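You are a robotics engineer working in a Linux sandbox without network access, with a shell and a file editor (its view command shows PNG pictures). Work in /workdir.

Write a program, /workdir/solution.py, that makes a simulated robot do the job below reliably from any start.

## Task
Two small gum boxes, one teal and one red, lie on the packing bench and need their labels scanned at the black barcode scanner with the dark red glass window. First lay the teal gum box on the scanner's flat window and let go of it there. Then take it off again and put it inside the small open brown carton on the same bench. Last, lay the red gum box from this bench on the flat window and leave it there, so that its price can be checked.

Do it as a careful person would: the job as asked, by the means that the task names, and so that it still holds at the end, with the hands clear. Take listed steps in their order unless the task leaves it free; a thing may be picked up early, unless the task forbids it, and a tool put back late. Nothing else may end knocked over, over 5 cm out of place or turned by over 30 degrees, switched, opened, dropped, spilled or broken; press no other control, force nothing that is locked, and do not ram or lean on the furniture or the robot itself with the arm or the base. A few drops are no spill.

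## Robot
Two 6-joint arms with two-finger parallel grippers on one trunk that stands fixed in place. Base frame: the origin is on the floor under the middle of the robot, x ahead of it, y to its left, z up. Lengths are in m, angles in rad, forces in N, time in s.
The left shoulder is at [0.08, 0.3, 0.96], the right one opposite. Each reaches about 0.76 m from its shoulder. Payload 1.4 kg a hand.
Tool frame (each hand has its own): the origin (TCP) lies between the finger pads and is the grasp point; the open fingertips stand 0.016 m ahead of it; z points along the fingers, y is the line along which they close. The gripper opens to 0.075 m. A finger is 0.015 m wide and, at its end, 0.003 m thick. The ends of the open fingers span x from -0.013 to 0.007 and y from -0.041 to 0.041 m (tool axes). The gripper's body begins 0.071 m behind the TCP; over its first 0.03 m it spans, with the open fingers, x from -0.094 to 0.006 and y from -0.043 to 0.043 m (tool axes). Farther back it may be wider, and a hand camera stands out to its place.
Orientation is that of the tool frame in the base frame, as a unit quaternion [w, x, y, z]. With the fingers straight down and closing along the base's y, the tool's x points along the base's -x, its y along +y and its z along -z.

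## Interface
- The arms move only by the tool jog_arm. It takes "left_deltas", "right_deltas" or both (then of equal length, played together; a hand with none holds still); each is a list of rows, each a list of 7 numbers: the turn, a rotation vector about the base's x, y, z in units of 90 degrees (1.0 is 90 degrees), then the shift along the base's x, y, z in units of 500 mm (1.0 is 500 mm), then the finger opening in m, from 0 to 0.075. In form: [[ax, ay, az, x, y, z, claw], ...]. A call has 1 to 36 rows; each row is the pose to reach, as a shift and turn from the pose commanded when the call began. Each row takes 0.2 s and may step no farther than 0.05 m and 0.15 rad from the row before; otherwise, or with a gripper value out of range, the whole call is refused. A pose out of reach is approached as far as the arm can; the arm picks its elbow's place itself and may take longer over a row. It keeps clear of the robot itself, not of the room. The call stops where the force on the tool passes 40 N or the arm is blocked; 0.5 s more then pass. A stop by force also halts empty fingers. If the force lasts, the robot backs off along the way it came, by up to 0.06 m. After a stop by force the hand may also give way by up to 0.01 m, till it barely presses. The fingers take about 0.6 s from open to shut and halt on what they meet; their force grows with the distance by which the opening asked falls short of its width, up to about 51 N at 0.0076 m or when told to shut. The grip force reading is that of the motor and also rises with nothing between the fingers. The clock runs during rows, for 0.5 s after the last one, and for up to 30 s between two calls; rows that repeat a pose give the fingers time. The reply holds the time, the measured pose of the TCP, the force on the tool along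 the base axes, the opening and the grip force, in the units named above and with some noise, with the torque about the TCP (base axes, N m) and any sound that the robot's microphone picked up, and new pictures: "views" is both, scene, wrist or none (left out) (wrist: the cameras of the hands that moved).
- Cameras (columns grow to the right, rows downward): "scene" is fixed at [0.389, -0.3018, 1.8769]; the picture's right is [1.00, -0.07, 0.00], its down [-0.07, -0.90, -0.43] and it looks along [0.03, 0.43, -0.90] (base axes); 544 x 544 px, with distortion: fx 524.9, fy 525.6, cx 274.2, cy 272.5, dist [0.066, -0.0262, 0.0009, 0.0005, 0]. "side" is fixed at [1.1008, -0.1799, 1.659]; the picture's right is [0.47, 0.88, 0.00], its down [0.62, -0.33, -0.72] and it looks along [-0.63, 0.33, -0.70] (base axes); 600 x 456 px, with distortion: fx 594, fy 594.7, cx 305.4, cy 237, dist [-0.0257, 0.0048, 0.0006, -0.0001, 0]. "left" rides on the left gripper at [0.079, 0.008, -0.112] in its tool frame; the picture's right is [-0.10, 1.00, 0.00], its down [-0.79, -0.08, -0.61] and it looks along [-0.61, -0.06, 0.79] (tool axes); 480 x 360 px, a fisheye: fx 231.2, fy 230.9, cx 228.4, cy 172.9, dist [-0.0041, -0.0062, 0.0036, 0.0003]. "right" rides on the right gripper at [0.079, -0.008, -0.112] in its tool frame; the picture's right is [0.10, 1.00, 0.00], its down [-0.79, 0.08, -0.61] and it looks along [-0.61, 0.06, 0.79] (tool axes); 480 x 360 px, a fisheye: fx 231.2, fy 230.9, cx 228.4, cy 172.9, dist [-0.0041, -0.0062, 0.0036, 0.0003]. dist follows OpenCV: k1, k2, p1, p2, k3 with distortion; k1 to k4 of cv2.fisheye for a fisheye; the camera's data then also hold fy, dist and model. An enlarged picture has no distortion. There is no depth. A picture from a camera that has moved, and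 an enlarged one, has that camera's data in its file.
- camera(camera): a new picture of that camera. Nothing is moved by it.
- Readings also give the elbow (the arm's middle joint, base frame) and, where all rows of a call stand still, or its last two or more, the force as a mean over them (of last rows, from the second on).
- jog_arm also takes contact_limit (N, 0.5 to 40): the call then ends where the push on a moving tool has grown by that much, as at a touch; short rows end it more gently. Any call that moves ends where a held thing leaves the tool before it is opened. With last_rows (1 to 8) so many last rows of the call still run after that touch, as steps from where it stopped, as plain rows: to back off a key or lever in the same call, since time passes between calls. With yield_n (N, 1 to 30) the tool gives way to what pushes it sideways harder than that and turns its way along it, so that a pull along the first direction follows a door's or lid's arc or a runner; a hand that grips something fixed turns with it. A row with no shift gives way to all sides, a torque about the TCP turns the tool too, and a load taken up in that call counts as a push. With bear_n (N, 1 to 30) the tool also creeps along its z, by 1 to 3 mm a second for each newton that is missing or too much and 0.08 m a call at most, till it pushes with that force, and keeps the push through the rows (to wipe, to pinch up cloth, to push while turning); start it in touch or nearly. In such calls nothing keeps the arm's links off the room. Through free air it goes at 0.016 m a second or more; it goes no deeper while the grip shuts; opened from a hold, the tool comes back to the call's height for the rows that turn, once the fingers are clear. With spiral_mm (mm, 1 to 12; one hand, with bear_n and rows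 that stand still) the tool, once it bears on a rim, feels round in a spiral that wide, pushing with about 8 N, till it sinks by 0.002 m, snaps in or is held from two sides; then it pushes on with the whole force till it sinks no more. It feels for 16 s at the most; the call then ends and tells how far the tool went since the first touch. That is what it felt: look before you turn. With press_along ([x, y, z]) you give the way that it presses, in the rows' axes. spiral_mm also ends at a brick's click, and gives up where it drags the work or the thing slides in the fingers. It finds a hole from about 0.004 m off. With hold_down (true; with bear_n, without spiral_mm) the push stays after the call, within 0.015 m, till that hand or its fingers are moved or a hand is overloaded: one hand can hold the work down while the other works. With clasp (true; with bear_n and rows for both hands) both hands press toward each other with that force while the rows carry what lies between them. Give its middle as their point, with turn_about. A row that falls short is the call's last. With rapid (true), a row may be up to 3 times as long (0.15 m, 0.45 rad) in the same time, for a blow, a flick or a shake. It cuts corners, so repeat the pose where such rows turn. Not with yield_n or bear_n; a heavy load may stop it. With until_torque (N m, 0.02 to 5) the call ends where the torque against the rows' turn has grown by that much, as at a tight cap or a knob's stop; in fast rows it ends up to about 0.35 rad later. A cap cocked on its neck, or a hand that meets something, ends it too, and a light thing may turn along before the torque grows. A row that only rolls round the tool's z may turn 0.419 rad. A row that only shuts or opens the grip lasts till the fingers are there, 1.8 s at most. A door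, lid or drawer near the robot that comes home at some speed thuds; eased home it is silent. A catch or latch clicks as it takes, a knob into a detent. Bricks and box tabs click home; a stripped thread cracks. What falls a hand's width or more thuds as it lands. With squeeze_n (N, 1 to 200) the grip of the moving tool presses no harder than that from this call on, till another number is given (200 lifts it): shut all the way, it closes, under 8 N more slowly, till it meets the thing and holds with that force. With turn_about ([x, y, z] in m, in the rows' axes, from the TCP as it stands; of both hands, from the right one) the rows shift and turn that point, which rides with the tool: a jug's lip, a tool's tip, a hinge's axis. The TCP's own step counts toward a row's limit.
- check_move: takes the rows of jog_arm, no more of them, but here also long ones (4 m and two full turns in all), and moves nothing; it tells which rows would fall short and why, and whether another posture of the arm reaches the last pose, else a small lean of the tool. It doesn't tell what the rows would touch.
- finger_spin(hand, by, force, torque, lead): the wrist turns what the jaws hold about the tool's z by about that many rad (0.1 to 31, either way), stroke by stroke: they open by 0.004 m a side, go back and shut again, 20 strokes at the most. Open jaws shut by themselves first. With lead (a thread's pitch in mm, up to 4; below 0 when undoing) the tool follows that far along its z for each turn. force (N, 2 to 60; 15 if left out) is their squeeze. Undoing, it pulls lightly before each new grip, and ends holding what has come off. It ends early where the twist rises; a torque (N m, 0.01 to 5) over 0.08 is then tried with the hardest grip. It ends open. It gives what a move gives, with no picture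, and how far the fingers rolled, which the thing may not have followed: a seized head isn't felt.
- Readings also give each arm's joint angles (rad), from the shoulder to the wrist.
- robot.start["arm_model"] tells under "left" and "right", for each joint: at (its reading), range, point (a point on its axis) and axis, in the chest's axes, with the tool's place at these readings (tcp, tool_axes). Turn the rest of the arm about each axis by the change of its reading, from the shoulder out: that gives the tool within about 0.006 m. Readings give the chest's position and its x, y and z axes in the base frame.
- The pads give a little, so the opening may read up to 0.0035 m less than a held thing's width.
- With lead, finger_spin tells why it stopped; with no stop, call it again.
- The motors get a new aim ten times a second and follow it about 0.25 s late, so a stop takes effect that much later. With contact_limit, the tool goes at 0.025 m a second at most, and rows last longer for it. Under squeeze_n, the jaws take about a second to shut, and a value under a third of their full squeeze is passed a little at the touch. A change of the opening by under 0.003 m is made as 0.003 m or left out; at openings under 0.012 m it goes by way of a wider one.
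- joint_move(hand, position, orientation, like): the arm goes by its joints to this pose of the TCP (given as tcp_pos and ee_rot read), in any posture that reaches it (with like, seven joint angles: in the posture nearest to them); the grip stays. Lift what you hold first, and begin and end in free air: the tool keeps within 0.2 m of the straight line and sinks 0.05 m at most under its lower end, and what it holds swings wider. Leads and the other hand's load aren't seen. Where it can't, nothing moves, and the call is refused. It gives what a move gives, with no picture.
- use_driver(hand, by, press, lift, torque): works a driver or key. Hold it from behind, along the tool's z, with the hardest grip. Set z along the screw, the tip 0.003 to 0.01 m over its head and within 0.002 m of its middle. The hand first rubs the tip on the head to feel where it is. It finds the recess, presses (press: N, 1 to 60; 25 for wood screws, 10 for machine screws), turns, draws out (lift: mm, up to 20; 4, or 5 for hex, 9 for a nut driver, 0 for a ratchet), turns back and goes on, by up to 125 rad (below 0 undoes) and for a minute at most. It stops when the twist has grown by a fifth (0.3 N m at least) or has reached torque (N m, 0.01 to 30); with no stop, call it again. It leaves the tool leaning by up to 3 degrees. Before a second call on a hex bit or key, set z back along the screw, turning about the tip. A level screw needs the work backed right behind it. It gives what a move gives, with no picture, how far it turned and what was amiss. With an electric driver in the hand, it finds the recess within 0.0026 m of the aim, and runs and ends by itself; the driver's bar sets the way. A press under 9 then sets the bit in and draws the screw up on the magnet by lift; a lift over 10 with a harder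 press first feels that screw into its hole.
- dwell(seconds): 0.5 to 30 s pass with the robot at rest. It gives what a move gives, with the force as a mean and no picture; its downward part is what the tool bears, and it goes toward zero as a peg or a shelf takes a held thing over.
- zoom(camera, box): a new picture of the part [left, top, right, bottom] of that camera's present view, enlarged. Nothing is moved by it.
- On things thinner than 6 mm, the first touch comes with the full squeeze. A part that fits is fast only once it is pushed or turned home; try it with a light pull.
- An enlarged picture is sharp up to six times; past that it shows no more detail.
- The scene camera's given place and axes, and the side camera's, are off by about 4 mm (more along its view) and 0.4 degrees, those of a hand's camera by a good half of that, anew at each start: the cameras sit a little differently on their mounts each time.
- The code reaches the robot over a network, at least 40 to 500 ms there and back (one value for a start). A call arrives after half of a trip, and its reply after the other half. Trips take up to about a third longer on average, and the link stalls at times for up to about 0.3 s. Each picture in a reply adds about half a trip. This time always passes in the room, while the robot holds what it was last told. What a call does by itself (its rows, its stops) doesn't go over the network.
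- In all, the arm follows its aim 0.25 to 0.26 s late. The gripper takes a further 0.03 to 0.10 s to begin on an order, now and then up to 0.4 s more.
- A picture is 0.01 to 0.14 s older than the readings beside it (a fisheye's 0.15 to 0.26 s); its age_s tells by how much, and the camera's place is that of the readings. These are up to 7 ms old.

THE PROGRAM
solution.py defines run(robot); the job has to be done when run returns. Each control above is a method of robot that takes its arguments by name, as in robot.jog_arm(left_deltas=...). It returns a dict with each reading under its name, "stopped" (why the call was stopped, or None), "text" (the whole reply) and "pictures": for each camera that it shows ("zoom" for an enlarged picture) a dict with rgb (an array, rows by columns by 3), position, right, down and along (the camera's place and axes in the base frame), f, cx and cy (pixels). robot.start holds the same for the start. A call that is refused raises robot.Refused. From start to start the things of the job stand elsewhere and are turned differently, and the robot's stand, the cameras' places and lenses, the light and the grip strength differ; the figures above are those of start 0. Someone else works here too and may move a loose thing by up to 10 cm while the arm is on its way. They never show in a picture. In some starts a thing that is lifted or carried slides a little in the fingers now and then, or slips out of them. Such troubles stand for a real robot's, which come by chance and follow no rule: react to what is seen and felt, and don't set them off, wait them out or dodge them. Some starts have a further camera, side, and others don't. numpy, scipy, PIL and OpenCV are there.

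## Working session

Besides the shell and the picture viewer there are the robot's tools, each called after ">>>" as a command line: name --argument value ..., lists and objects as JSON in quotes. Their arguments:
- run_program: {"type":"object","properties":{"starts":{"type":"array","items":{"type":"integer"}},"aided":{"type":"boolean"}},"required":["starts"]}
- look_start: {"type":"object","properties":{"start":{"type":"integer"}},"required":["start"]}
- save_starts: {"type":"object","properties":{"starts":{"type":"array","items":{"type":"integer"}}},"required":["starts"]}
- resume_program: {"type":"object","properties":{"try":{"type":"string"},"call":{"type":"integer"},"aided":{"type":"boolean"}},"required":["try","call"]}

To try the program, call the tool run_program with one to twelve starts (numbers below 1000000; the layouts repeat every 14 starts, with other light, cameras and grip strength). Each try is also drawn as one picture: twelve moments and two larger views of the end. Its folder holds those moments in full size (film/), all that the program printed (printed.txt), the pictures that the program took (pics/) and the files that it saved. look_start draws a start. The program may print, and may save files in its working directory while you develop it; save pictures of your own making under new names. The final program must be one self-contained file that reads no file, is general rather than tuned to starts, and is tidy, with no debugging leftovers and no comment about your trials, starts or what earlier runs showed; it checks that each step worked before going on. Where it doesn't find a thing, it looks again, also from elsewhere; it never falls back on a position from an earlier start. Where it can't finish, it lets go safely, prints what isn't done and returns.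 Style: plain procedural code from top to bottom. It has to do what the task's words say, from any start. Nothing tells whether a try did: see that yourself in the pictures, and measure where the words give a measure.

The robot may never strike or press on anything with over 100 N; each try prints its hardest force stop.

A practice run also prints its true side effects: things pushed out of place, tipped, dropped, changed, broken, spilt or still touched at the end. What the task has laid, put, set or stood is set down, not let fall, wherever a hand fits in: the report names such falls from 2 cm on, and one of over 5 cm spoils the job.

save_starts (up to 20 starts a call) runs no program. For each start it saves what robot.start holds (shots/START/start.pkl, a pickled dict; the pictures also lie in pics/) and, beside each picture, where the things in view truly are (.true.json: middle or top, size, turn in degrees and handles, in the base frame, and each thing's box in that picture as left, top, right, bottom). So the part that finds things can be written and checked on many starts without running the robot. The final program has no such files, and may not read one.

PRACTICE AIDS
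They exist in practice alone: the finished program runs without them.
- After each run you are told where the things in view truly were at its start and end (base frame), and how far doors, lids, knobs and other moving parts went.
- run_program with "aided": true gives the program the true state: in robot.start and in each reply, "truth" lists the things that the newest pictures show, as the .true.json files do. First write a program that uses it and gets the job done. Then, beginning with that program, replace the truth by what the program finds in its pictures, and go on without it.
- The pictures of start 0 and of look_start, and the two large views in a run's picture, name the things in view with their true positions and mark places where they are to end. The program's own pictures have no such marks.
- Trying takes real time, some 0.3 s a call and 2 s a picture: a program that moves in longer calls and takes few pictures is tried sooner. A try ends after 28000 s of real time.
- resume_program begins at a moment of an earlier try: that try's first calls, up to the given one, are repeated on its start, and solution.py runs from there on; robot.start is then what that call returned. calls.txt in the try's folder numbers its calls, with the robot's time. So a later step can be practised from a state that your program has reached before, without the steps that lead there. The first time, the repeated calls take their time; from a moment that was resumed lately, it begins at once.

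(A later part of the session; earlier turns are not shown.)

View /workdir/pics/a.png

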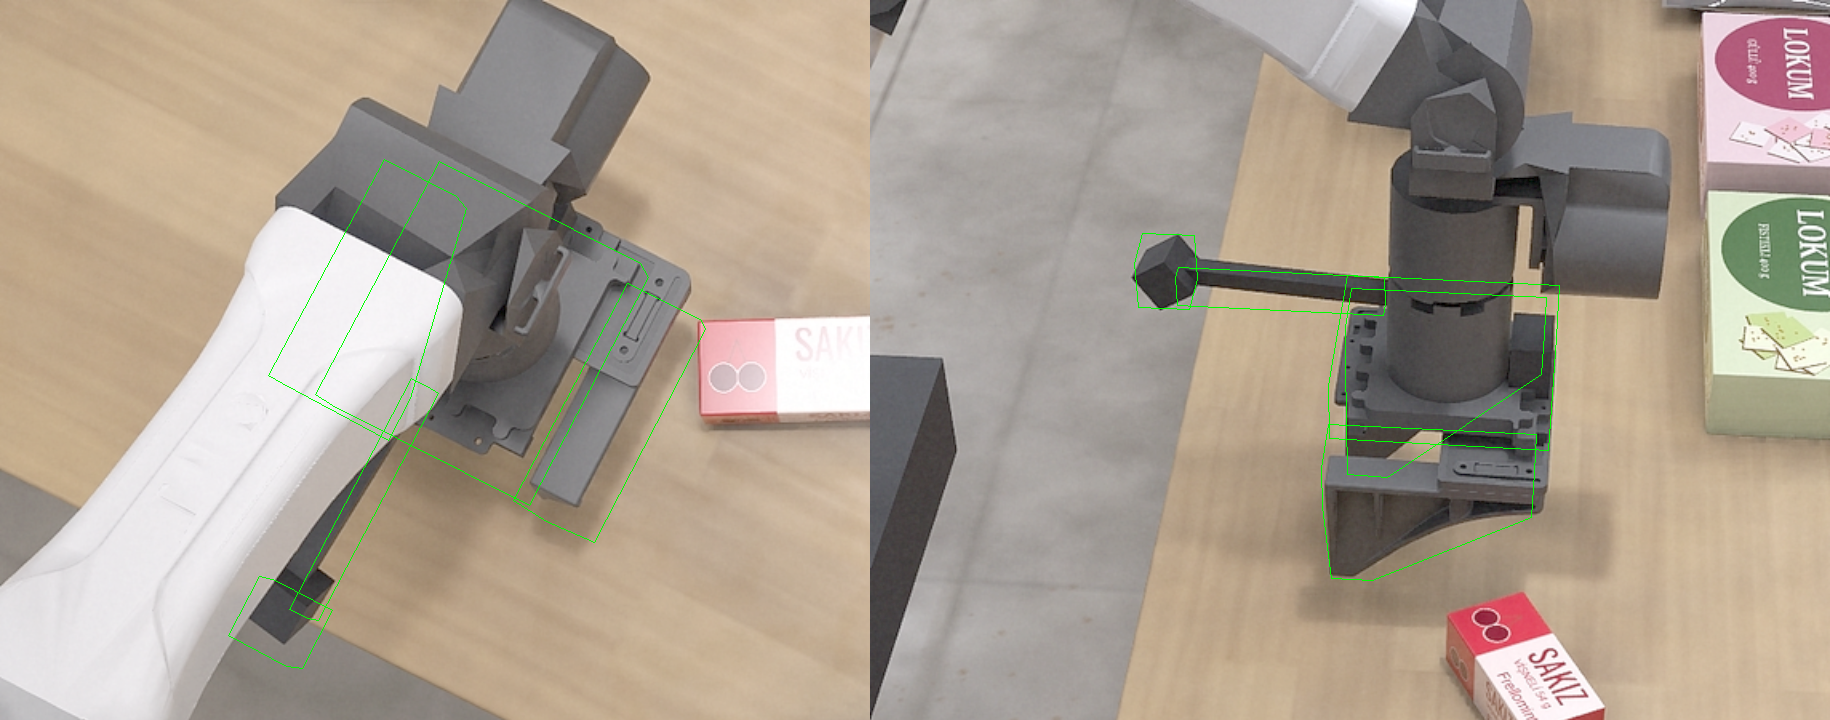

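```bash
mkdir -p /workdir/dev/parts; cd /workdir
cat > dev/parts/10_head.py <<'E'
"""Scan two gum boxes: teal onto the scanner and then into the carton, red onto the scanner."""
import cv2
import numpy as np
from scipy.spatial.transform import Rotation

# The things of the job (m).
BENCH_Z = 0.86
GUM = (0.085, 0.04, 0.03)
CARTON = (0.18, 0.17, 0.10)
CARTON_WALL = 0.003
GLASS = (0.14, 0.15)
GLASS_Z = 0.90

# The floor plan on which things are searched and obstacles are kept (m).
CELL = 0.004
PLAN_LOW = np.array([-0.2, -0.8])
PLAN_SHAPE = (325, 400)

HANDS = ("left", "right")
WIDE_OPEN = 0.075
UP = np.array([0.0, 0.0, 1.0])

E
cat > dev/parts/20_geo.py <<'E'

# ---------------------------------------------------------------- geometry

def turn(axis, angle):
    """Rotation matrices about the x (0), y (1) or z (2) axis."""
    angle = np.asarray(angle, float)
    i, j = (axis + 1) % 3, (axis + 2) % 3
    matrix = np.zeros(angle.shape + (3, 3))
    matrix[..., axis, axis] = 1
    matrix[..., i, i] = matrix[..., j, j] = np.cos(angle)
    matrix[..., j, i] = np.sin(angle)
    matrix[..., i, j] = -np.sin(angle)
    return matrix


def heading(yaw):
    return np.stack([np.cos(yaw), np.sin(yaw), np.zeros_like(yaw)], -1)


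def wrap(angle, period=2 * np.pi):
    return (angle + period / 2) % period - period / 2


def lattice(*axes):
    """All combinations of the given values, one to a row."""
    return np.stack(np.meshgrid(*axes, indexing="ij"), -1).reshape(-1, len(axes))


def outline(thing, xs, ys, z=0.0):
    """The corners of a level rectangle given in a thing's own axes."""
    corners = np.array([[xs[0], ys[0], z], [xs[1], ys[0], z], [xs[1], ys[1], z], [xs[0], ys[1], z]])
    return thing["pos"] + corners @ turn(2, thing["yaw"]).T


def footprint(thing, grow=0.0):
    x, y = thing["size"][0] / 2 + grow, thing["size"][1] / 2 + grow
    return outline(thing, (-x, x), (-y, y))


def inset(thing, points):
    """How far points lie inside a thing's footprint (below 0: outside)."""
    local = (points - thing["pos"]) @ turn(2, thing["yaw"])
    return np.min(np.array(thing["size"][:2]) / 2 - np.abs(local[..., :2]), -1)


def cells(points):
    index = np.rint((points[..., :2] - PLAN_LOW) / CELL).astype(int)
    return np.clip(index[..., 0], 0, PLAN_SHAPE[0] - 1), np.clip(index[..., 1], 0, PLAN_SHAPE[1] - 1)


def plan_mask(*polygons):
    mask = np.zeros(PLAN_SHAPE, np.uint8)
    for corners in polygons:
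        index = np.rint((corners[:, 1::-1] - PLAN_LOW[::-1]) / CELL * 16).astype(np.int32)
        cv2.fillConvexPoly(mask, cv2.convexHull(index), 1, shift=4)
    return mask > 0


def distance_to(mask):
    return np.minimum(cv2.distanceTransform((~mask).astype(np.uint8), cv2.DIST_L2, 5) * CELL, 1.0)

E
cat > dev/parts/40_kin.py <<'E'

# ---------------------------------------------------------------- the arms

def arm_geometry(start, hand):
    """Link lengths and joint ranges: swing, shoulder, elbow, wrist pitch, wrist bend, roll."""
    model = start["arm_model"][hand]
    point = np.array(model["point"]) + start["chest position"]
    roll_axis = np.array(model["axis"][6])
    wrist = point[6] + roll_axis * ((point[5] - point[6]) @ roll_axis)
    return {"base": np.array([point[0][0], point[0][1], point[1][2]]),
            "offset": np.hypot(*(point[1] - point[0])[:2]),
            "upper": np.linalg.norm(point[3] - point[1]),
            "fore": np.linalg.norm(point[4] - point[3]),
            "palm": np.linalg.norm(wrist - point[4]),
            "wrist": np.array(model["tool_axes"]) @ (wrist - model["tcp"] - start["chest position"]),
            "low": np.array([-1.6, -0.7, -1.0, -1.29, -1.53, -2.05]),
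            "high": np.array([1.6, 2.05, 2.8, 1.77, 1.53, 2.05]),
            "side": 1.0 if hand == "left" else -1.0}


def tool_rotation(yaw, tilt):
    """Fingers close level and point down, leaning forward by tilt toward yaw."""
    return turn(2, yaw) @ turn(1, np.pi - np.asarray(tilt))


def solve_joints(arm, pos, rot):
    """Joint angles for tool poses, and how far the arm is from being stretched (m)."""
    wrist = pos + rot @ arm["wrist"] - arm["base"]
    swing = np.arctan2(wrist[..., 1], wrist[..., 0])
    local = turn(2, -swing) @ rot
    pitch = np.arctan2(local[..., 0, 2], local[..., 2, 2]) % (2 * np.pi)
    bend = -np.arcsin(np.clip(local[..., 1, 2], -1, 1))
    roll = np.arctan2(local[..., 1, 0], local[..., 1, 1])
    ahead = np.hypot(wrist[..., 0], wrist[..., 1]) - arm["offset"] - arm["palm"] * np.sin(pitch)
    above = wrist[..., 2] - arm["palm"] * np.cos(pitch)
    span, upper, fore = np.hypot(ahead, above), arm["upper"], arm["fore"]
    elbow = np.arccos(np.clip((span ** 2 - upper ** 2 - fore ** 2) / (2 * upper * fore), -1, 1))
    shoulder = np.arctan2(ahead, above) - np.arctan2(fore * np.sin(elbow), upper + fore * np.cos(elbow))
    return np.stack([swing, shoulder, elbow, pitch - shoulder - elbow, bend, roll], -1), upper + fore - span


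def arm_pose(arm, joints):
    """Tool position and rotation for joint angles, and a chain of points through the arm's links."""
    swing = turn(2, joints[..., 0])
    chain = [arm["base"] + arm["offset"] * swing[..., 0]]
    for i, link in enumerate(("upper", "fore", "palm")):
        frame = swing @ turn(1, joints[..., 1:i + 2].sum(-1))
        root = chain[-1]
        chain += [root + part * arm[link] * frame[..., 2] for part in (0.25, 0.5, 0.75, 1.0)]
    rot = frame @ turn(0, joints[..., 4]) @ turn(2, joints[..., 5])
    pos = chain[-1] - rot @ arm["wrist"]
    chain.append(chain[-1] - 0.07 * frame[..., 0])
    return pos, rot, np.stack(chain, -2)


def joint_room(arm, joints):
    return np.minimum(joints - arm["low"], arm["high"] - joints).min(-1)


def swings_up(arm, pos, rot, height):
    """Whether the tool has to lean outward to be raised by height."""
    joints, spare = solve_joints(arm, pos + height * UP, rot)
    return (spare < 0.02) | (joint_room(arm, joints) < 0.1)


def raised(arm, pos, rot, height, swing):
    """The pose straight above; with swing, turned as if the whole arm rose about the shoulder."""
    out = pos - arm["base"]
    azimuth = np.arctan2(out[..., 1], out[..., 0])
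    angle = swing * 1.1 * height / np.hypot(out[..., 0], out[..., 1])
    return pos + np.multiply.outer(height, UP), turn(2, azimuth) @ turn(1, -angle) @ turn(2, -azimuth) @ rot


def hand_shape(opening):
    """Balls (x, y, z, radius) in the tool frame that cover fingers, body and camera.

    The fingertips are meant to come near what bears a box, so they get a negative radius."""
    balls = []
    for side in (-1, 1):
        for part in (0.0, 0.25, 0.5, 0.75, 1.0):
            back, thick, z = -0.013 - 0.075 * part, 0.003 + 0.027 * part, 0.016 - 0.069 * part
            for x in np.linspace(back, 0.007, 2 + int(part * 5)):
                balls.append([x, side * (opening / 2 + thick), z, 0.0])
        balls += [[x, side * (opening / 2 + 0.03), -0.075, 0.0] for x in np.linspace(-0.088, 0.007, 4)]
    balls += [[x, y, z, 0.004] for x, y, z in lattice((-0.09, 0.003), (-0.04, -0.013, 0.013, 0.04), (-0.075,))]
    balls += [[-0.044, 0.0, z, 0.035] for z in (-0.11, -0.14)]
    balls += [[x, 0.0, -0.12, 0.01] for x in np.linspace(0.0, 0.07, 6)]
    balls += [[0.086, y, -0.1215, 0.014] for y in (-0.008, 0.008)]
    return np.array(balls)


def box_shape(size):
    """Points along the lower edges of a box, from its middle."""
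    x, y, z = np.array(size) / 2
    return lattice(np.linspace(-x, x, 6), (-y, y), (-z,))

E
cat > dev/parts/50_plan.py <<'E'

# ---------------------------------------------------------------- planning

def obstacles(world, without=None):
    """Everything that stands on the bench, as (top height, distance on the floor plan) layers."""
    scanner, carton = world["scanner"], world["carton"]
    trunk = {"pos": np.zeros(3), "yaw": 0.0}
    walls = plan_mask(footprint(carton, -0.001)) & ~plan_mask(footprint(carton, -0.001 - CELL))
    layers = [(GLASS_Z, plan_mask(outline(scanner, (-0.093, 0.16), (-0.1, 0.1)),
                                  outline(trunk, (-0.2, 0.185), (-0.43, 0.43)))),
              (BENCH_Z + 0.07, world["clutter"]),
              (BENCH_Z + CARTON[2], walls),
              (BENCH_Z + 0.35, plan_mask(outline(scanner, (0.095, 0.17), (-0.1, 0.1)),
                                         outline(scanner, (0.0, 0.4), (-0.5, -0.125)),
                                         outline(scanner, (0.0, 0.4), (0.125, 0.5))))]
    for colour, box in world["boxes"].items():
        if colour != without:
            layers.append((box["pos"][2] + box["size"][2] / 2, plan_mask(footprint(box))))
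    return [(top, distance_to(mask)) for top, mask in layers]


def gaps(layers, points):
    """The distance from each point to the bench or to the nearest thing on it."""
    i, j = cells(points)
    z = points[..., 2]
    gap = z - BENCH_Z
    for top, distance in layers:
        gap = np.minimum(gap, np.hypot(distance[i, j], np.maximum(z - top, 0)))
    return gap


def clearance(layers, arm, joints, opening, load=None, floor=None):
    """The least gap round the arm, the hand and a held box (points in the tool frame).

    With floor, the fingertips and the box may come down to that height."""
    pos, rot, chain = arm_pose(arm, joints)
    balls = hand_shape(opening)
    points = pos[:, None] + balls[:, :3] @ rot.transpose(0, 2, 1)
    radius, low = balls[:, 3], balls[:, 2] > -0.01
    if load is not None:
        points = np.concatenate([points, pos[:, None] + load @ rot.transpose(0, 2, 1)], 1)
        radius = np.pad(radius, (0, load.shape[-2]))
        low = np.pad(low, (0, load.shape[-2]), constant_values=True)
    if floor is not None:
        points[:, low, 2] = np.maximum(points[:, low, 2], floor + 0.025)
    return np.minimum((gaps(layers, points) - radius).min(1), gaps(layers, chain[:, 3:]).min(1) - 0.04)


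def shortfall(value, wanted, unit, least):
    """A cost that grows as value falls below wanted, and is infinite below least."""
    return np.where(value < least, np.inf, (np.maximum(wanted - value, 0) / unit) ** 2)


def grip_point(middle, yaw, size, setback):
    """Where the TCP holds a box: setback from its middle toward the hand, just under its top."""
    return middle - np.asarray(setback)[..., None] * heading(yaw) + (size[2] / 2 - GRIP_DEPTH) * UP


def grip_costs(layers, arm, places, size, opening, rise):
    """The cost of coming down on a box at each place (x, y, z, yaw), for each tilt and setback."""
    place, tilt, setback = lattice(np.arange(len(places)), TILTS, SETBACKS).T
    middle, yaw = places[place.astype(int), :3], places[place.astype(int), 3]
    pos, rot = grip_point(middle, yaw, size, setback), tool_rotation(yaw, tilt)
    joints, spare = solve_joints(arm, pos, rot)
    cost = (shortfall(spare, 0.025, 0.015, 0.008) + shortfall(joint_room(arm, joints), 0.35, 0.2, 0.12)
            + 0.2 * joints[:, 4] ** 2 + 0.1 * joints[:, 5] ** 2)
    swing = swings_up(arm, pos, rot, rise)
    gap = np.ones(len(cost))
    for height in np.arange(0, rise + 0.001, rise / round(rise / 0.025)):
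        k = np.flatnonzero(np.isfinite(cost) & (gap > 0))
        load = (middle[k, None] - pos[k, None] + box_shape(size) @ turn(2, -yaw[k])) @ rot[k]
        joints, _ = solve_joints(arm, *raised(arm, pos[k], rot[k], height, swing[k]))
        gap[k] = np.minimum(gap[k], clearance(layers, arm, joints, opening, load, places[0, 2] - size[2] / 2))
    return (cost + shortfall(gap, 0.025, 0.008, 0.004)).reshape(len(places), len(TILTS), len(SETBACKS))


def level_places(thing, size, floor, step, yaws):
    """Places (x, y, z, yaw) for a box within a thing's footprint, and the room left round each."""
    x, y, yaw = lattice(np.arange(-0.06, 0.061, step), np.arange(-0.06, 0.061, step), yaws).T
    middle = thing["pos"] + np.stack([x, y, 0 * x], -1) @ turn(2, thing["yaw"]).T
    middle[:, 2] = floor + size[2] / 2
    room = inset(thing, middle[:, None] + box_shape(size) @ turn(2, -yaw)).min(1)
    return np.column_stack([middle, yaw])[room > 0], room[room > 0]


def goal_places(world, goal, size):
    """The places that count as on the scanner's glass or in the carton, and the cost of each."""
    if goal == "scanner":
        places, room = level_places(world[goal], size, GLASS_Z, 0.005, np.radians(np.arange(-40, 41, 5)))
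        return places, shortfall(room, 0.022, 0.007, 0.0)
    yaws = world[goal]["yaw"] + np.radians(np.arange(0, 360, 10))
    places, _ = level_places(world[goal], size, BENCH_Z + CARTON_WALL, 0.01, yaws)
    return places, np.zeros(len(places))


def bench_places(world, layers, size):
    """Free places on the bench where a box can be put down on its way, and the cost of each."""
    x, y, yaw = lattice(np.arange(0.3, 0.7, 0.02), np.arange(-0.4, 0.41, 0.02), np.radians(np.arange(0, 360, 15))).T
    places = np.column_stack([x, y, 0 * x + BENCH_Z + size[2] / 2, yaw])
    i, j = cells(places[:, None, :3] + box_shape(size) @ turn(2, -yaw))
    room = distance_to(~world["bench"] | plan_mask(footprint(world["carton"])))[i, j].min(1)
    for _, distance in layers:
        room = np.minimum(room, distance[i, j].min(1))
    return places[room > 0.025], shortfall(room[room > 0.025], 0.06, 0.04, 0.0)


def rise_for(place_name):
    """How far above a place the hand begins to come straight down."""
    return CARTON[2] + 0.025 if place_name == "carton" else HOVER


def plan_transfer(world, arms, colour, goal):
    """The next pick and place that brings a box to its goal: straight there, or by way of the bench."""
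    box = world["boxes"][colour]
    size, layers = box["size"], obstacles(world, without=colour)
    here = np.array([[*box["pos"], box["yaw"] + half] for half in (0, np.pi)])
    goals, goal_cost = goal_places(world, goal, size)
    spots, spot_cost = bench_places(world, layers, size)
    spot_cost = spot_cost + 1.5 * (np.linalg.norm(spots[:, :2] - box["pos"][:2], axis=1)
                                   + np.linalg.norm(spots[:, :2] - world[goal]["pos"][:2], axis=1))
    change = np.abs(TILTS[:, None] - TILTS)
    carry = shortfall(-change, 0.0, np.radians(9), -np.radians(16))[:, :, None] + (SETBACKS / 0.04) ** 2
    source = "carton" if inset(world["carton"], box["pos"]) > 0 else "bench"
    opening = size[1] + PLAY if source == "carton" else WIDE_OPEN

    pick, put, between, onward = {}, {}, {}, np.full(len(spots), np.inf)
    for hand, arm in arms.items():
        pick[hand] = grip_costs(layers, arm, here, size, opening, rise_for(source))
        put[hand] = grip_costs(layers, arm, goals, size, size[1] + PLAY, rise_for(goal)) + goal_cost[:, None, None]
        between[hand] = grip_costs(layers, arm, spots, size, WIDE_OPEN, HOVER)
        finish = (carry + put[hand].min(0)).min(1)
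        onward = np.minimum(onward, (between[hand] + finish).min((1, 2)))
    _, same = np.unique(np.round(np.column_stack([spots[:, :2], wrap(spots[:, 3] + 0.01, np.pi)]), 3),
                        axis=0, return_inverse=True)
    either_end = np.full(len(spots), np.inf)
    np.minimum.at(either_end, same.ravel(), onward)
    detour = DETOUR_COST + spot_cost + either_end[same.ravel()]

    best = None
    for hand in arms:
        for target, places, costs in ((goal, goals, put[hand]), ("bench", spots, between[hand] + detour[:, None, None])):
            if not len(places):
                continue
            total = pick[hand].min(0)[:, None] + carry + costs.min(0)
            before, after, setback = np.unravel_index(total.argmin(), total.shape)
            if total.min() < (best["cost"] if best else np.inf):
                place = places[costs[:, after, setback].argmin()]
                best = {"cost": total.min(), "hand": hand, "source": source, "target": target, "opening": opening,
                        "setback": SETBACKS[setback], "pick_yaw": here[pick[hand][:, before, setback].argmin(), 3],
                        "pick_tilt": TILTS[before], "put_middle": place[:3], "put_yaw": place[3],
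                        "put_tilt": TILTS[after]}
    return best


def joint_path(waypoints):
    """Closely spaced joint angles through the waypoints."""
    path = [waypoints[0]]
    for start, end in zip(waypoints, waypoints[1:]):
        path.extend(np.linspace(start, end, 2 + int(np.abs(end - start).max() / 0.03))[1:])
    return np.array(path)


def plan_travel(layers, arm, start, end, opening, load=None):
    """The lowest clear way between two tool poses: up, across and down. Gives joint angles or None."""
    ends = [solve_joints(arm, *pose)[0] for pose in (start, end)]
    wanted = min(0.03, clearance(layers, arm, np.array(ends), opening, load).min() - 0.003)
    best, best_gap = None, min(wanted, 0.008)
    heights = lattice(np.arange(0, 0.19, 0.03), np.arange(0, 0.19, 0.03))
    for lifts in heights[np.argsort(heights.sum(1) + heights.max(1) / 10)]:
        tops = [solve_joints(arm, *raised(arm, *pose, lift, swings_up(arm, *pose, lift)))[0]
                for pose, lift in zip((start, end), lifts)]
        path = joint_path([ends[0], *tops, ends[1]])
        gap = clearance(layers, arm, path, opening, load).min()
        if gap >= best_gap and joint_room(arm, np.array(tops)).min() > 0:
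            best, best_gap = path, gap + 0.001
            if gap >= wanted:
                break
    return best

E
cat >> dev/parts/10_head.py <<'E'
# How a box is held.
TILTS = np.radians([-8, 0, 8, 16, 24, 32, 40, 44, 48, 52, 55, 58, 61, 64])
SETBACKS = np.array([0.0, 0.012, 0.024])
GRIP_DEPTH = 0.009
PLAY = 0.016
SQUEEZE = 12.0
HOVER = 0.05
DETOUR_COST = 2.5

E
cat > dev/truthworld.py <<'E'
def truth_world(things, teal_first=True):
    w={'boxes':{}}
    clutter=[]
    gums=[t for t in things if t['name']=='gum box']
    for c,t in zip(('teal','red'),gums):
        w['boxes'][c]={'pos':np.array(t['centre']),'yaw':np.radians(t['yaw']),'size':GUM}
    for t in things:
        if t['name']=='order carton' and 'centre' in t: w['carton']={'pos':np.array(t['centre']),'yaw':np.radians(t['yaw']),'size':CARTON}
        if t['name']=='price checker window': w['scanner']={'pos':np.array(t['top']),'yaw':np.radians(t['yaw']+90),'size':GLASS}
    y=w['scanner']['pos'][1]
    o={'pos':np.zeros(3),'yaw':0.}
    w['clutter']=plan_mask(outline(o,(0.575,0.69),(y+0.11,y+0.5)),outline(o,(0.38,0.46),(y+0.39,y+0.6)))
    w['bench']=plan_mask(outline(o,(0.305,1.0),(y-0.435,y+0.9)))
    return w
E
cat > dev/t2.py <<'E'
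import glob,pickle,json,time
for f in ['10_head','20_geo','40_kin','50_plan']: exec(open(f'/workdir/dev/parts/{f}.py').read())
exec(open('/workdir/dev/truthworld.py').read())
np.set_printoptions(precision=3,suppress=True)
for i in range(14):
    d=pickle.load(open(f'shots/{i}/start.pkl','rb'))
    T=json.load(open(f'shots/{i}/pics/000_scene.true.json'))['things']
    w=truth_world(T)
    arms={h:arm_geometry(d,h) for h in HANDS}
    print(i)
    for c,g in (('teal','scanner'),('teal','carton'),('red','scanner')):
        for k in range(4):
            t=time.time();p=plan_transfer(w,arms,c,g)
            if p is None: print('  none');break
            print(f"  {c} {p['hand']:5s} {p['target']:7s} cost {p['cost']:.1f} s {p['setback']} pick {np.degrees(wrap(p['pick_yaw'])):.0f}/{np.degrees(p['pick_tilt']):.0f} put {p['put_middle']} {np.degrees(wrap(p['put_yaw'])):.0f}/{np.degrees(p['put_tilt']):.0f}  {time.time()-t:.1f}s")
            w['boxes'][c].update(pos=p['put_middle'],yaw=p['put_yaw'])
            if p['target']==g:break
E
python3 dev/t2.py
```

```text
0
  teal left  scanner cost 1.8 s 0.024 pick -61/48 put [0.765 0.315 0.915] 0/58  3.0s
  teal left  bench   cost 7.4 s 0.024 pick 0/58 put [0.4   0.14  0.875] 45/48  3.4s
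  teal right carton  cost 1.0 s 0.012 pick 45/24 put [ 0.515 -0.033  0.878] -16/24  3.5s
  red left  scanner cost 1.9 s 0.024 pick -53/48 put [0.765 0.315 0.915] 0/58  4.0s
1
  teal left  scanner cost 2.0 s 0.024 pick -88/48 put [0.765 0.315 0.915] 0/58  3.3s
  teal left  bench   cost 7.1 s 0.024 pick 0/58 put [0.58  0.22  0.875] 0/48  5.0s
  teal left  carton  cost 1.2 s 0.012 pick 0/24 put [ 0.465 -0.052  0.878] -90/24  5.0s
  red left  scanner cost 4.0 s 0.012 pick 12/52 put [0.765 0.315 0.915] 0/61  4.5s
2
  teal left  scanner cost 3.4 s 0.024 pick 56/48 put [0.765 0.215 0.915] 0/58  4.0s
  teal left  bench   cost 6.9 s 0.024 pick 0/58 put [0.44  0.04  0.875] 0/48  4.6s
  teal right carton  cost 0.4 s 0.012 pick 0/16 put [ 0.547 -0.137  0.878] 13/16  4.5s
  red left  scanner cost 4.1 s 0.012 pick -80/52 put [0.765 0.215 0.915] 0/61  5.2s
3
  teal left  scanner cost 2.6 s 0.024 pick -115/48 put [0.765 0.315 0.915] 0/58  2.8s
  teal left  bench   cost 6.6 s 0.024 pick 0/58 put [0.4   0.08  0.875] 0/48  3.4s
  teal right carton  cost 0.5 s 0.012 pick 0/16 put [ 0.532 -0.075  0.878] 23/16  3.5s
  red left  scanner cost 1.9 s 0.024 pick -62/48 put [0.765 0.315 0.915] 0/58  4.7s
4
  teal right bench   cost 7.8 s 0.0 pick 46/44 put [0.54  0.06  0.875] 0/44  4.9s
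  teal left  scanner cost 4.5 s 0.024 pick 0/48 put [0.765 0.11  0.915] -5/64  5.0s
  teal left  bench   cost 9.6 s 0.024 pick -5/64 put [ 0.42  -0.02   0.875] -15/48  6.3s
  teal right carton  cost 0.2 s 0.012 pick -15/8 put [ 0.434 -0.268  0.878] 6/8  6.6s
  red right bench   cost 14.8 s 0.024 pick 77/24 put [ 0.54  -0.06   0.875] -15/24  6.3s
  red left  scanner cost 4.5 s 0.024 pick -15/48 put [0.765 0.11  0.915] -5/64  5.9s
5
  teal left  scanner cost 2.9 s 0.024 pick -108/48 put [0.765 0.215 0.915] 0/58  3.9s
  teal left  bench   cost 6.9 s 0.024 pick 0/58 put [0.4   0.02  0.875] 15/48  5.4s
  teal right carton  cost 0.2 s 0.012 pick 15/8 put [ 0.41  -0.172  0.878] 18/8  5.7s
  red left  scanner cost 2.3 s 0.024 pick -37/48 put [0.765 0.215 0.915] 0/58  5.3s
6
  teal left  scanner cost 2.0 s 0.024 pick -74/48 put [0.765 0.315 0.915] 0/58  2.3s
  teal left  bench   cost 6.9 s 0.024 pick 0/58 put [0.36  0.1   0.875] -90/48  3.1s
  teal right carton  cost 0.3 s 0.012 pick 90/16 put [ 0.506 -0.053  0.878] 51/16  2.9s
  red left  scanner cost 2.1 s 0.024 pick 70/48 put [0.765 0.315 0.915] 0/58  4.0s
7
  teal left  scanner cost 2.3 s 0.024 pick -3/48 put [0.765 0.215 0.915] 0/58  4.3s
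  teal left  bench   cost 7.1 s 0.024 pick 0/58 put [0.42  0.06  0.875] 0/48  5.1s
  teal right carton  cost 0.6 s 0.012 pick 0/16 put [ 0.541 -0.137  0.878] -12/16  5.1s
  red left  scanner cost 2.3 s 0.024 pick -35/48 put [0.765 0.215 0.915] 0/58  5.4s
8
  teal left  scanner cost 2.4 s 0.012 pick -18/48 put [0.765 0.315 0.915] 0/61  2.1s
  teal left  bench   cost 7.0 s 0.024 pick 0/58 put [0.58  0.12  0.875] -15/48  3.7s
  teal left  carton  cost 1.3 s 0.024 pick -15/24 put [ 0.477 -0.064  0.878] -21/24  3.5s
  red left  scanner cost 2.1 s 0.024 pick -75/48 put [0.765 0.315 0.915] 0/58  3.8s
9
  teal left  scanner cost 4.4 s 0.0 pick -23/48 put [0.765 0.215 0.915] 0/64  4.0s
  teal left  bench   cost 7.1 s 0.024 pick 0/58 put [0.36  0.06  0.875] -90/48  5.8s
  teal right carton  cost 0.1 s 0.0 pick 90/8 put [ 0.368 -0.156  0.878] -2/8  5.9s
  red left  scanner cost 2.3 s 0.024 pick -11/48 put [0.765 0.215 0.915] 0/58  5.7s
10
  teal left  scanner cost 2.4 s 0.024 pick -68/48 put [0.765 0.215 0.915] 0/58  3.5s
  teal left  bench   cost 7.0 s 0.024 pick 0/58 put [0.4   0.08  0.875] 0/48  4.6s
  teal right carton  cost 0.4 s 0.012 pick 0/16 put [ 0.495 -0.125  0.878] -16/16  4.6s
  red left  scanner cost 2.3 s 0.024 pick 6/48 put [0.765 0.215 0.915] 0/58  5.0s
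11
  teal left  scanner cost 2.3 s 0.024 pick -57/48 put [0.765 0.215 0.915] 0/58  4.1s
  teal left  bench   cost 7.0 s 0.024 pick 0/58 put [0.4   0.04  0.875] 0/48  5.2s
  teal right carton  cost 0.4 s 0.012 pick 0/8 put [ 0.451 -0.174  0.878] 70/8  5.4s
  none
12
  teal left  bench   cost 5.1 s 0.0 pick -27/16 put [0.48  0.3   0.875] 0/16  2.5s
  teal left  scanner cost 1.8 s 0.024 pick 0/48 put [0.765 0.265 0.915] 0/58  2.6s
  teal left  bench   cost 7.0 s 0.024 pick 0/58 put [0.4   0.08  0.875] 15/48  3.5s
  teal right carton  cost 0.6 s 0.024 pick 15/16 put [ 0.51  -0.093  0.878] 0/16  3.6s
  red left  scanner cost 1.9 s 0.024 pick 15/48 put [0.765 0.265 0.915] 0/58  4.6s
13
  teal left  bench   cost 5.5 s 0.0 pick -7/24 put [0.54  0.06  0.875] -15/24  2.9s
  teal left  scanner cost 2.3 s 0.024 pick -15/48 put [0.765 0.215 0.915] 0/58  3.1s
  teal left  bench   cost 7.1 s 0.024 pick 0/58 put [0.4   0.04  0.875] 0/48  4.4s
  teal right carton  cost 0.5 s 0.012 pick 0/16 put [ 0.43  -0.149  0.878] 18/16  4.6s
  red left  scanner cost 2.6 s 0.024 pick 44/48 put [0.765 0.215 0.915] 0/58  4.8s
```

```bash
cd /workdir; cat > dev/parts/60_move.py <<'E'

# ---------------------------------------------------------------- moving

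def read_pose(reply, hand):
    w, x, y, z = reply[hand + "_ee_rot"]
    return np.array(reply[hand + "_tcp_pos"]), Rotation.from_quat([x, y, z, w]).as_matrix()


def jog(robot, state, hand, poses, opening, **options):
    """Send the hand through the poses. Tells whether it went all the way."""
    while len(poses):
        origin, frame = state["aim"][hand]
        rows = [[*(Rotation.from_matrix(rot @ frame.T).as_rotvec() / (np.pi / 2)), *((pos - origin) / 0.5), opening]
                for pos, rot in poses[:30]]
        state["reply"] = robot.jog_arm(**{hand + "_deltas": np.array(rows).tolist()}, **options)
        if state["reply"]["stopped"]:
            state["aim"][hand] = read_pose(state["reply"], hand)
            return False
        state["aim"][hand], poses = poses[len(rows) - 1], poses[30:]
    return True


def follow(robot, state, hand, joints, opening, stride=0.03, **options):
    """Move along a path of joint angles, starting and stopping softly."""
    arm = state["arms"][hand]
    pos, rot, _ = arm_pose(arm, joints)
    angles = Rotation.from_matrix(rot[1:] @ rot[:-1].transpose(0, 2, 1)).magnitude()
    steps = np.maximum(np.linalg.norm(np.diff(pos, axis=0), axis=1) / stride, angles / 0.095)
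    along = np.concatenate([[0], np.cumsum(steps + 1e-9)])
    count = int(np.ceil(along[-1])) + 2
    speed = np.minimum(np.minimum(np.arange(1, count + 1), np.arange(count, 0, -1)) / 3, 1)
    marks = np.cumsum(speed) / speed.sum() * along[-1]
    pos, rot, _ = arm_pose(arm, np.stack([np.interp(marks, along, column) for column in joints.T], -1))
    return jog(robot, state, hand, list(zip(pos, rot)), opening, **options)


def straight(robot, state, hand, pos, rot, opening, stride=0.012, **options):
    """Move the aim in a straight line to a nearby pose."""
    origin, frame = state["aim"][hand]
    twist = Rotation.from_matrix(rot @ frame.T).as_rotvec()
    count = 1 + int(max(np.linalg.norm(pos - origin) / stride, np.linalg.norm(twist) / 0.05))
    poses = [(origin + (pos - origin) * part, Rotation.from_rotvec(twist * part).as_matrix() @ frame)
             for part in np.arange(1, count + 1) / count]
    return jog(robot, state, hand, poses + poses[-1:], opening, **options)

E
cat > dev/exp1.py <<'E'
import pickle
np.set_printoptions(precision=4,suppress=True,linewidth=200)
LOG=[]
def show(state,hand,tag):
    r=state['reply'];p,R=read_pose(r,hand);a,A=state['aim'][hand]
    g=[(t['centre'],t['yaw'],t['tilt']) for t in r.get('truth',[]) if t['name']=='gum box']
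    print(f"{tag:10s} t={r['t']:.1f} aim {a} err {(p-a)*1000} rot {np.degrees(Rotation.from_matrix(R@A.T).as_rotvec()).round(1)} F {r[hand+'_ft_force']} w {r[hand+'_grip_width']} {r[hand+'_finger_force']} stop {r['stopped']}",g)
def snap(robot,state,hand,tag,cams=('hand',)):
    r=robot.camera(camera='scene'); rec={'tag':tag,'hand':hand,'truth':r['truth'],'reply':{k:v for k,v in state['reply'].items() if k!='pictures'},'scene':r['pictures']['scene']}
    print('    truth',[(t['centre'],t['yaw'],t['tilt']) for t in r.get('truth',[]) if t['name']=='gum box'])
    rec['cam']=robot.camera(camera=hand)['pictures'][hand]
    LOG.append(rec)
    return r['truth']
def transfer(robot,state,w,c,p):
    hand=p['hand'];arm=state['arms'][hand];box=w['boxes'][c];size=box['size']
    pos=grip_point(box['pos'],p['pick_yaw'],size,p['setback']);rot=tool_rotation(p['pick_yaw'],p['pick_tilt'])
    hover=raised(arm,pos,rot,HOVER,swings_up(arm,pos,rot,HOVER))
    path=plan_travel(obstacles(w),arm,state['aim'][hand],hover,WIDE_OPEN)
    follow(robot,state,hand,path,WIDE_OPEN);show(state,hand,'hover');snap(robot,state,hand,'hover')
    straight(robot,state,hand,pos,rot,WIDE_OPEN);show(state,hand,'down');snap(robot,state,hand,'down')
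    jog(robot,state,hand,[(pos,rot)]*3,0.0,squeeze_n=SQUEEZE);show(state,hand,'shut')
    straight(robot,state,hand,*hover,0.0);show(state,hand,'lift');snap(robot,state,hand,'lift')
    load=(box['pos']-pos+box_shape(size)@turn(2,-p['pick_yaw']))@rot
    pos=grip_point(p['put_middle'],p['put_yaw'],size,p['setback']);rot=tool_rotation(p['put_yaw'],p['put_tilt'])
    h=rise_for(p['target'])
    hover=raised(arm,pos,rot,h,swings_up(arm,pos,rot,h))
    path=plan_travel(obstacles(w,c),arm,state['aim'][hand],hover,0.04,load)
    follow(robot,state,hand,path,0.0);show(state,hand,'over');snap(robot,state,hand,'over')
    for dz in (0.012,0.006,0.0,-0.005):
        straight(robot,state,hand,pos+dz*UP,rot,0.0);show(state,hand,f'put{dz}');snap(robot,state,hand,f'put{dz}')
    jog(robot,state,hand,[state['aim'][hand]]*3,0.04+PLAY);show(state,hand,'open');snap(robot,state,hand,'open')
    straight(robot,state,hand,*hover,0.04+PLAY);show(state,hand,'away')
    return snap(robot,state,hand,'away')
def park(robot,state,w,hand):
    arm=state['arms'][hand];s=arm['side']
    pose=(np.array([0.26,0.46*s,1.04]),tool_rotation(0.6*s,0.1))
    p,R=state['aim'][hand]
    if p[2]<0.92: straight(robot,state,hand,p+0.1*UP,R,WIDE_OPEN,0.02)
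    path=plan_travel(obstacles(w),arm,state['aim'][hand],pose,WIDE_OPEN)
    follow(robot,state,hand,path,WIDE_OPEN,0.04);show(state,hand,'park')
def run(robot):
  try:
    s=robot.start
    state={'arms':{h:arm_geometry(s,h) for h in HANDS},'aim':{h:read_pose(s,h) for h in HANDS},'reply':s}
    w=truth_world(s['truth'])
    for h in HANDS: park(robot,state,w,h)
    w=truth_world(snap(robot,state,'left','parked'))
    for c,g in (('teal','scanner'),('teal','carton'),('red','scanner')):
        for k in range(3):
            p=plan_transfer(w,state['arms'],c,g);print(c,p)
            T=transfer(robot,state,w,c,p)
            park(robot,state,w,p['hand'])
            w=truth_world(snap(robot,state,'left','parked'))
            if p['target']==g:break
  finally:
    pickle.dump(LOG,open('log.pkl','wb'))
E
cat dev/parts/{10_head,20_geo,40_kin,50_plan,60_move}.py dev/truthworld.py dev/exp1.py > solution.py
```

```text
(no output)
```

>>> run_program --starts '[3]' --aided true

```text
start 3: the program crashed; ended at 9 s after 6 calls; force stops 0; side effects: none; picture: runs/003_start3/film.png
truly, at the start (base frame, m): gum box middle [0.338, 0.059, 0.875], turned 65.0 degrees; price checker window top [0.772, 0.285, 0.9], turned -86.0 degrees; order carton top [0.55, -0.067, 0.863], turned -157.0 degrees; gum box middle [0.487, 0.186, 0.875], turned -62.0 degrees; order carton middle [0.55, -0.067, 0.91], turned -157.0 degrees; turkish delight box middle [0.63, 0.48, 0.88], turned -90.0 degrees; turkish delight box middle [0.63, 0.68, 0.88], turned -90.0 degrees
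truly, at the end (base frame, m): gum box middle [0.338, 0.059, 0.875], turned 65.0 degrees; price checker window top [0.772, 0.285, 0.9], turned -86.0 degrees; order carton top [0.55, -0.067, 0.863], turned -157.0 degrees; gum box middle [0.487, 0.186, 0.875], turned -62.0 degrees; biscuit pack middle [0.42, 0.75, 0.891], turned -90.0 degrees; turkish delight box middle [0.63, 0.48, 0.88], turned -90.0 degrees
park       t=4.3 aim [0.26 0.46 1.04] err [ 2.8  1.4 -1.1] rot [ 0.   0.1 -0.4] F [2.1, 1.9, 1.9] w 0.075 0.0 stop None [([0.338, 0.059, 0.875], 65.0, 0), ([0.487, 0.186, 0.875], -62.0, 0)]
park       t=8.6 aim [ 0.26 -0.46  1.04] err [ 2.3 -0.2 -2.1] rot [-0.1  0.2  0.1] F [5.6, -5.7, 3.4] w 0.075 0.1 stop None [([0.338, 0.059, 0.875], 65.0, 0), ([0.487, 0.186, 0.875], -62.0, 0)]
    truth [([0.338, 0.059, 0.875], 65.0, 0), ([0.487, 0.186, 0.875], -62.0, 0)]
Traceback (most recent call last):
  File "solution.py", line 476, in run
    p=plan_transfer(w,state['arms'],c,g);print(c,p)
  File "solution.py", line 303, in plan_transfer
    size, layers = box["size"], obstacles(world, without=colour)
                                ~~~~~~~~~^^^^^^^^^^^^^^^^^^^^^^^
  File "solution.py", line 194, in obstacles
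    scanner, carton = world["scanner"], world["carton"]
                                        ~~~~~^^^^^^^^^^
KeyError: 'carton'
```

```bash
cd /workdir; ls runs/003_start3/pics; python3 -c "
import pickle
L=pickle.load(open('runs/003_start3/log.pkl','rb'));print(L[0]['truth'])
import cv2,numpy as np
cv2.imwrite('pics/a.png',np.hstack([L[0]['scene']['rgb'],cv2.copyMakeBorder(L[0]['cam']['rgb'],0,184,0,0,0)])[...,::-1])"
```

```text
000_left.json
000_left.png
000_right.json
000_right.png
000_scene.json
000_scene.png
000_side.json
000_side.png
006_scene.json
006_scene.png
007_left.json
007_left.png
[{'name': 'gum box', 'centre': [0.338, 0.059, 0.875], 'size': [0.085, 0.04, 0.03], 'yaw': 65.0, 'tilt': 0, 'foot_top_z': [0.86, 0.89]}, {'name': 'price checker window', 'top': [0.772, 0.285, 0.9], 'size': [0.19, 0.18], 'yaw': -86.0}, {'name': 'order carton', 'top': [0.55, -0.067, 0.863], 'size': [0.156, 0.146], 'yaw': -157.0}, {'name': 'gum box', 'centre': [0.487, 0.186, 0.875], 'size': [0.085, 0.04, 0.03], 'yaw': -62.0, 'tilt': 0, 'foot_top_z': [0.86, 0.89]}, {'name': 'biscuit pack', 'centre': [0.42, 0.75, 0.891], 'size': [0.145, 0.075, 0.062], 'yaw': -90.0, 'tilt': 0, 'foot_top_z': [0.86, 0.922]}, {'name': 'turkish delight box', 'centre': [0.63, 0.48, 0.88], 'size': [0.17, 0.11, 0.04], 'yaw': -90.0, 'tilt': 0, 'foot_top_z': [0.86, 0.9]}]
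```

View /workdir/pics/a.png

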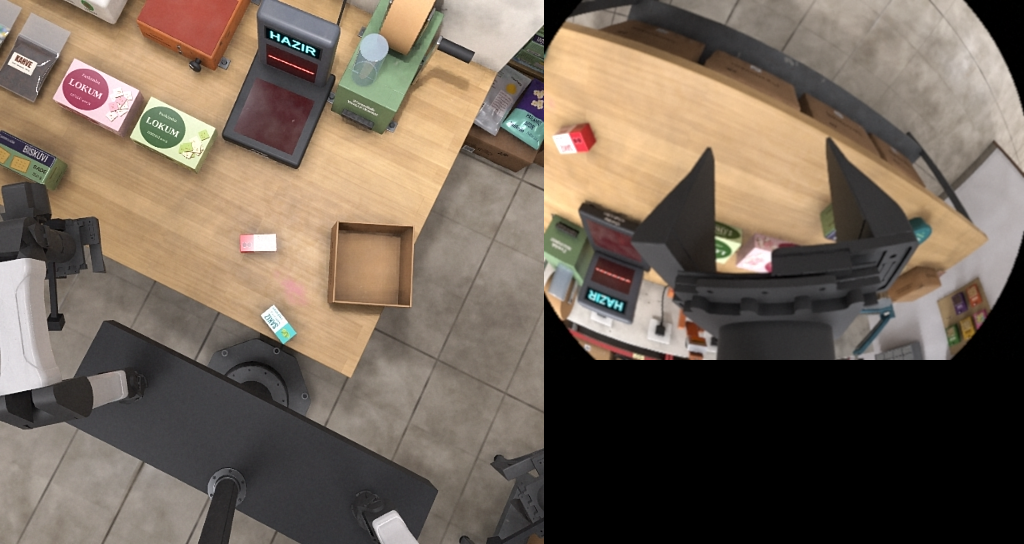

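```bash
cd /workdir; sed -i "s/if t\['name'\]=='order carton' and 'centre' in t: w\['carton'\]={'pos':np.array(t\['centre'\])/if t['name']=='order carton': w['carton']={'pos':np.array([*t.get('centre',t.get('top'))[:2],0.91])/" dev/truthworld.py
python3 - <<'E'
s=open('/workdir/dev/exp1.py').read()
s=s.replace("""            w=truth_world(snap(robot,state,'left','parked'))
            if""","""            w2=truth_world(snap(robot,state,'left','parked'));w2['boxes']={**w['boxes'],**w2['boxes']};w=w2
            if""")
open('/workdir/dev/exp1.py','w').write(s)
E
cat dev/parts/{10_head,20_geo,40_kin,50_plan,60_move}.py dev/truthworld.py dev/exp1.py > solution.py
```

```text
(no output)
```

>>> run_program --starts '[3]' --aided true

```text
start 3: the program ran to its end; ended at 133 s after 109 calls; force stops 0; side effects: none; picture: runs/004_start3/film.png
truly, at the start (base frame, m): gum box middle [0.338, 0.059, 0.875], turned 65.0 degrees; price checker window top [0.772, 0.285, 0.9], turned -86.0 degrees; order carton top [0.55, -0.067, 0.863], turned -157.0 degrees; gum box middle [0.487, 0.186, 0.875], turned -62.0 degrees; order carton middle [0.55, -0.067, 0.91], turned -157.0 degrees; turkish delight box middle [0.63, 0.48, 0.88], turned -90.0 degrees; turkish delight box middle [0.63, 0.68, 0.88], turned -90.0 degrees
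truly, at the end (base frame, m): gum box middle [0.547, -0.075, 0.879], turned 22.0 degrees; price checker window top [0.772, 0.285, 0.9], turned -86.0 degrees; order carton top [0.552, -0.07, 0.863], turned -157.0 degrees; gum box middle [0.774, 0.311, 0.915], turned 1.0 degrees; biscuit pack middle [0.42, 0.75, 0.891], turned -90.0 degrees; turkish delight box middle [0.63, 0.48, 0.88], turned -90.0 degrees
truly, parts that move: date coder power switch turns from 0 (shut) to 90 (open) degrees: 0 at the start, 0 to 0 on the way, 0 at the end; date coder lever turns from 42 (shut) to -3 (open) degrees: 42 at the start, 42 to 42 on the way, 42 at the end; tape feeder tape roll turns from 0 (shut) to 360 (open) degrees: 0 at the start, 0 to 0 on the way, 0 at the end; tape feeder lever turns from 0 (shut) to 70 (open) degrees: -0 at the start, -0 to -0 on the way, -0 at the end
1.7 0.3] F [0.3, 0.5, -3.4] w 0.0396 12.8 stop None [([0.547, -0.075, 0.879], 22.0, 0), ([0.485, 0.187, 0.91], -63.0, 2)]
    truth [([0.547, -0.075, 0.879], 22.0, 0), ([0.485, 0.187, 0.91], -63.0, 2)]
over       t=115.9 aim [0.7409 0.3146 0.971 ] err [-3.1195 -1.4781  2.3   ] rot [ 0.3  0.4 -0.4] F [-5.1, -0.3, -1.0] w 0.0396 12.6 stop None [([0.547, -0.075, 0.879], 22.0, 0), ([0.766, 0.309, 0.966], -2.0, 14)]
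    truth [([0.547, -0.075, 0.879], 22.0, 0), ([0.766, 0.309, 0.965], -2.0, 14)]
put0.012   t=118.0 aim [0.7409 0.3146 0.933 ] err [-2.0195 -0.8781  0.2   ] rot [ 0.1  0.3 -0.4] F [-9.1, -0.6, -0.9] w 0.0396 12.5 stop None [([0.547, -0.075, 0.879], 22.0, 0), ([0.766, 0.31, 0.924], -2.0, 10)]
    truth [([0.547, -0.075, 0.879], 22.0, 0), ([0.766, 0.31, 0.924], -2.0, 10)]
put0.006   t=119.6 aim [0.7409 0.3146 0.927 ] err [-0.3195 -0.8781  5.2   ] rot [ 0.1  0.1 -0.5] F [2.0, -0.2, 2.0] w 0.0395 12.4 stop None [([0.547, -0.075, 0.879], 22.0, 0), ([0.768, 0.31, 0.922], -2.0, 9)]
    truth [([0.547, -0.075, 0.879], 22.0, 0), ([0.768, 0.31, 0.922], -2.0, 9)]
put0.0     t=121.2 aim [0.7409 0.3146 0.921 ] err [ 2.9805 -0.3781  9.2   ] rot [ 0.2 -1.  -0.3] F [5.5, 0.1, 3.4] w 0.0393 10.8 stop None [([0.547, -0.075, 0.879], 22.0, 0), ([0.771, 0.31, 0.92], 0.0, 7)]
    truth [([0.547, -0.075, 0.879], 22.0, 0), ([0.771, 0.31, 0.92], 0.0, 7)]
put-0.005  t=122.7 aim [0.7409 0.3146 0.916 ] err [ 4.5805 -0.1781 13.3   ] rot [ 0.3 -1.8 -0.2] F [7.3, -0.2, 3.2] w 0.0393 10.4 stop None [([0.547, -0.075, 0.879], 22.0, 0), ([0.773, 0.311, 0.919], 1.0, 5)]
    truth [([0.547, -0.075, 0.879], 22.0, 0), ([0.773, 0.311, 0.919], 1.0, 5)]
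open       t=125.5 aim [0.7409 0.3146 0.916 ] err [ 4.4805 -1.0781 14.    ] rot [ 0.2 -1.8 -0.4] F [-0.3, 0.1, -0.4] w 0.0563 0.0 stop None [([0.547, -0.075, 0.879], 22.0, 0), ([0.774, 0.311, 0.915], 1.0, 0)]
    truth [([0.547, -0.075, 0.879], 22.0, 0), ([0.774, 0.311, 0.915], 1.0, 0)]
away       t=127.9 aim [0.7409 0.3146 0.971 ] err [  0.7805   0.0219 -12.3   ] rot [-0.   1.2 -0.4] F [-0.3, -1.0, -1.4] w 0.0563 0.1 stop None [([0.547, -0.075, 0.879], 22.0, 0), ([0.774, 0.311, 0.915], 1.0, 0)]
    truth [([0.547, -0.075, 0.879], 22.0, 0), ([0.774, 0.311, 0.915], 1.0, 0)]
park       t=132.2 aim [0.26 0.46 1.04] err [ 4.3  1.4 -1. ] rot [-0.1  0.1 -0.2] F [-0.1, -0.2, -0.5] w 0.075 0.1 stop None [([0.547, -0.075, 0.879], 22.0, 0), ([0.774, 0.311, 0.915], 1.0, 0)]
    truth [([0.547, -0.075, 0.879], 22.0, 0), ([0.774, 0.311, 0.915], 1.0, 0)]
```

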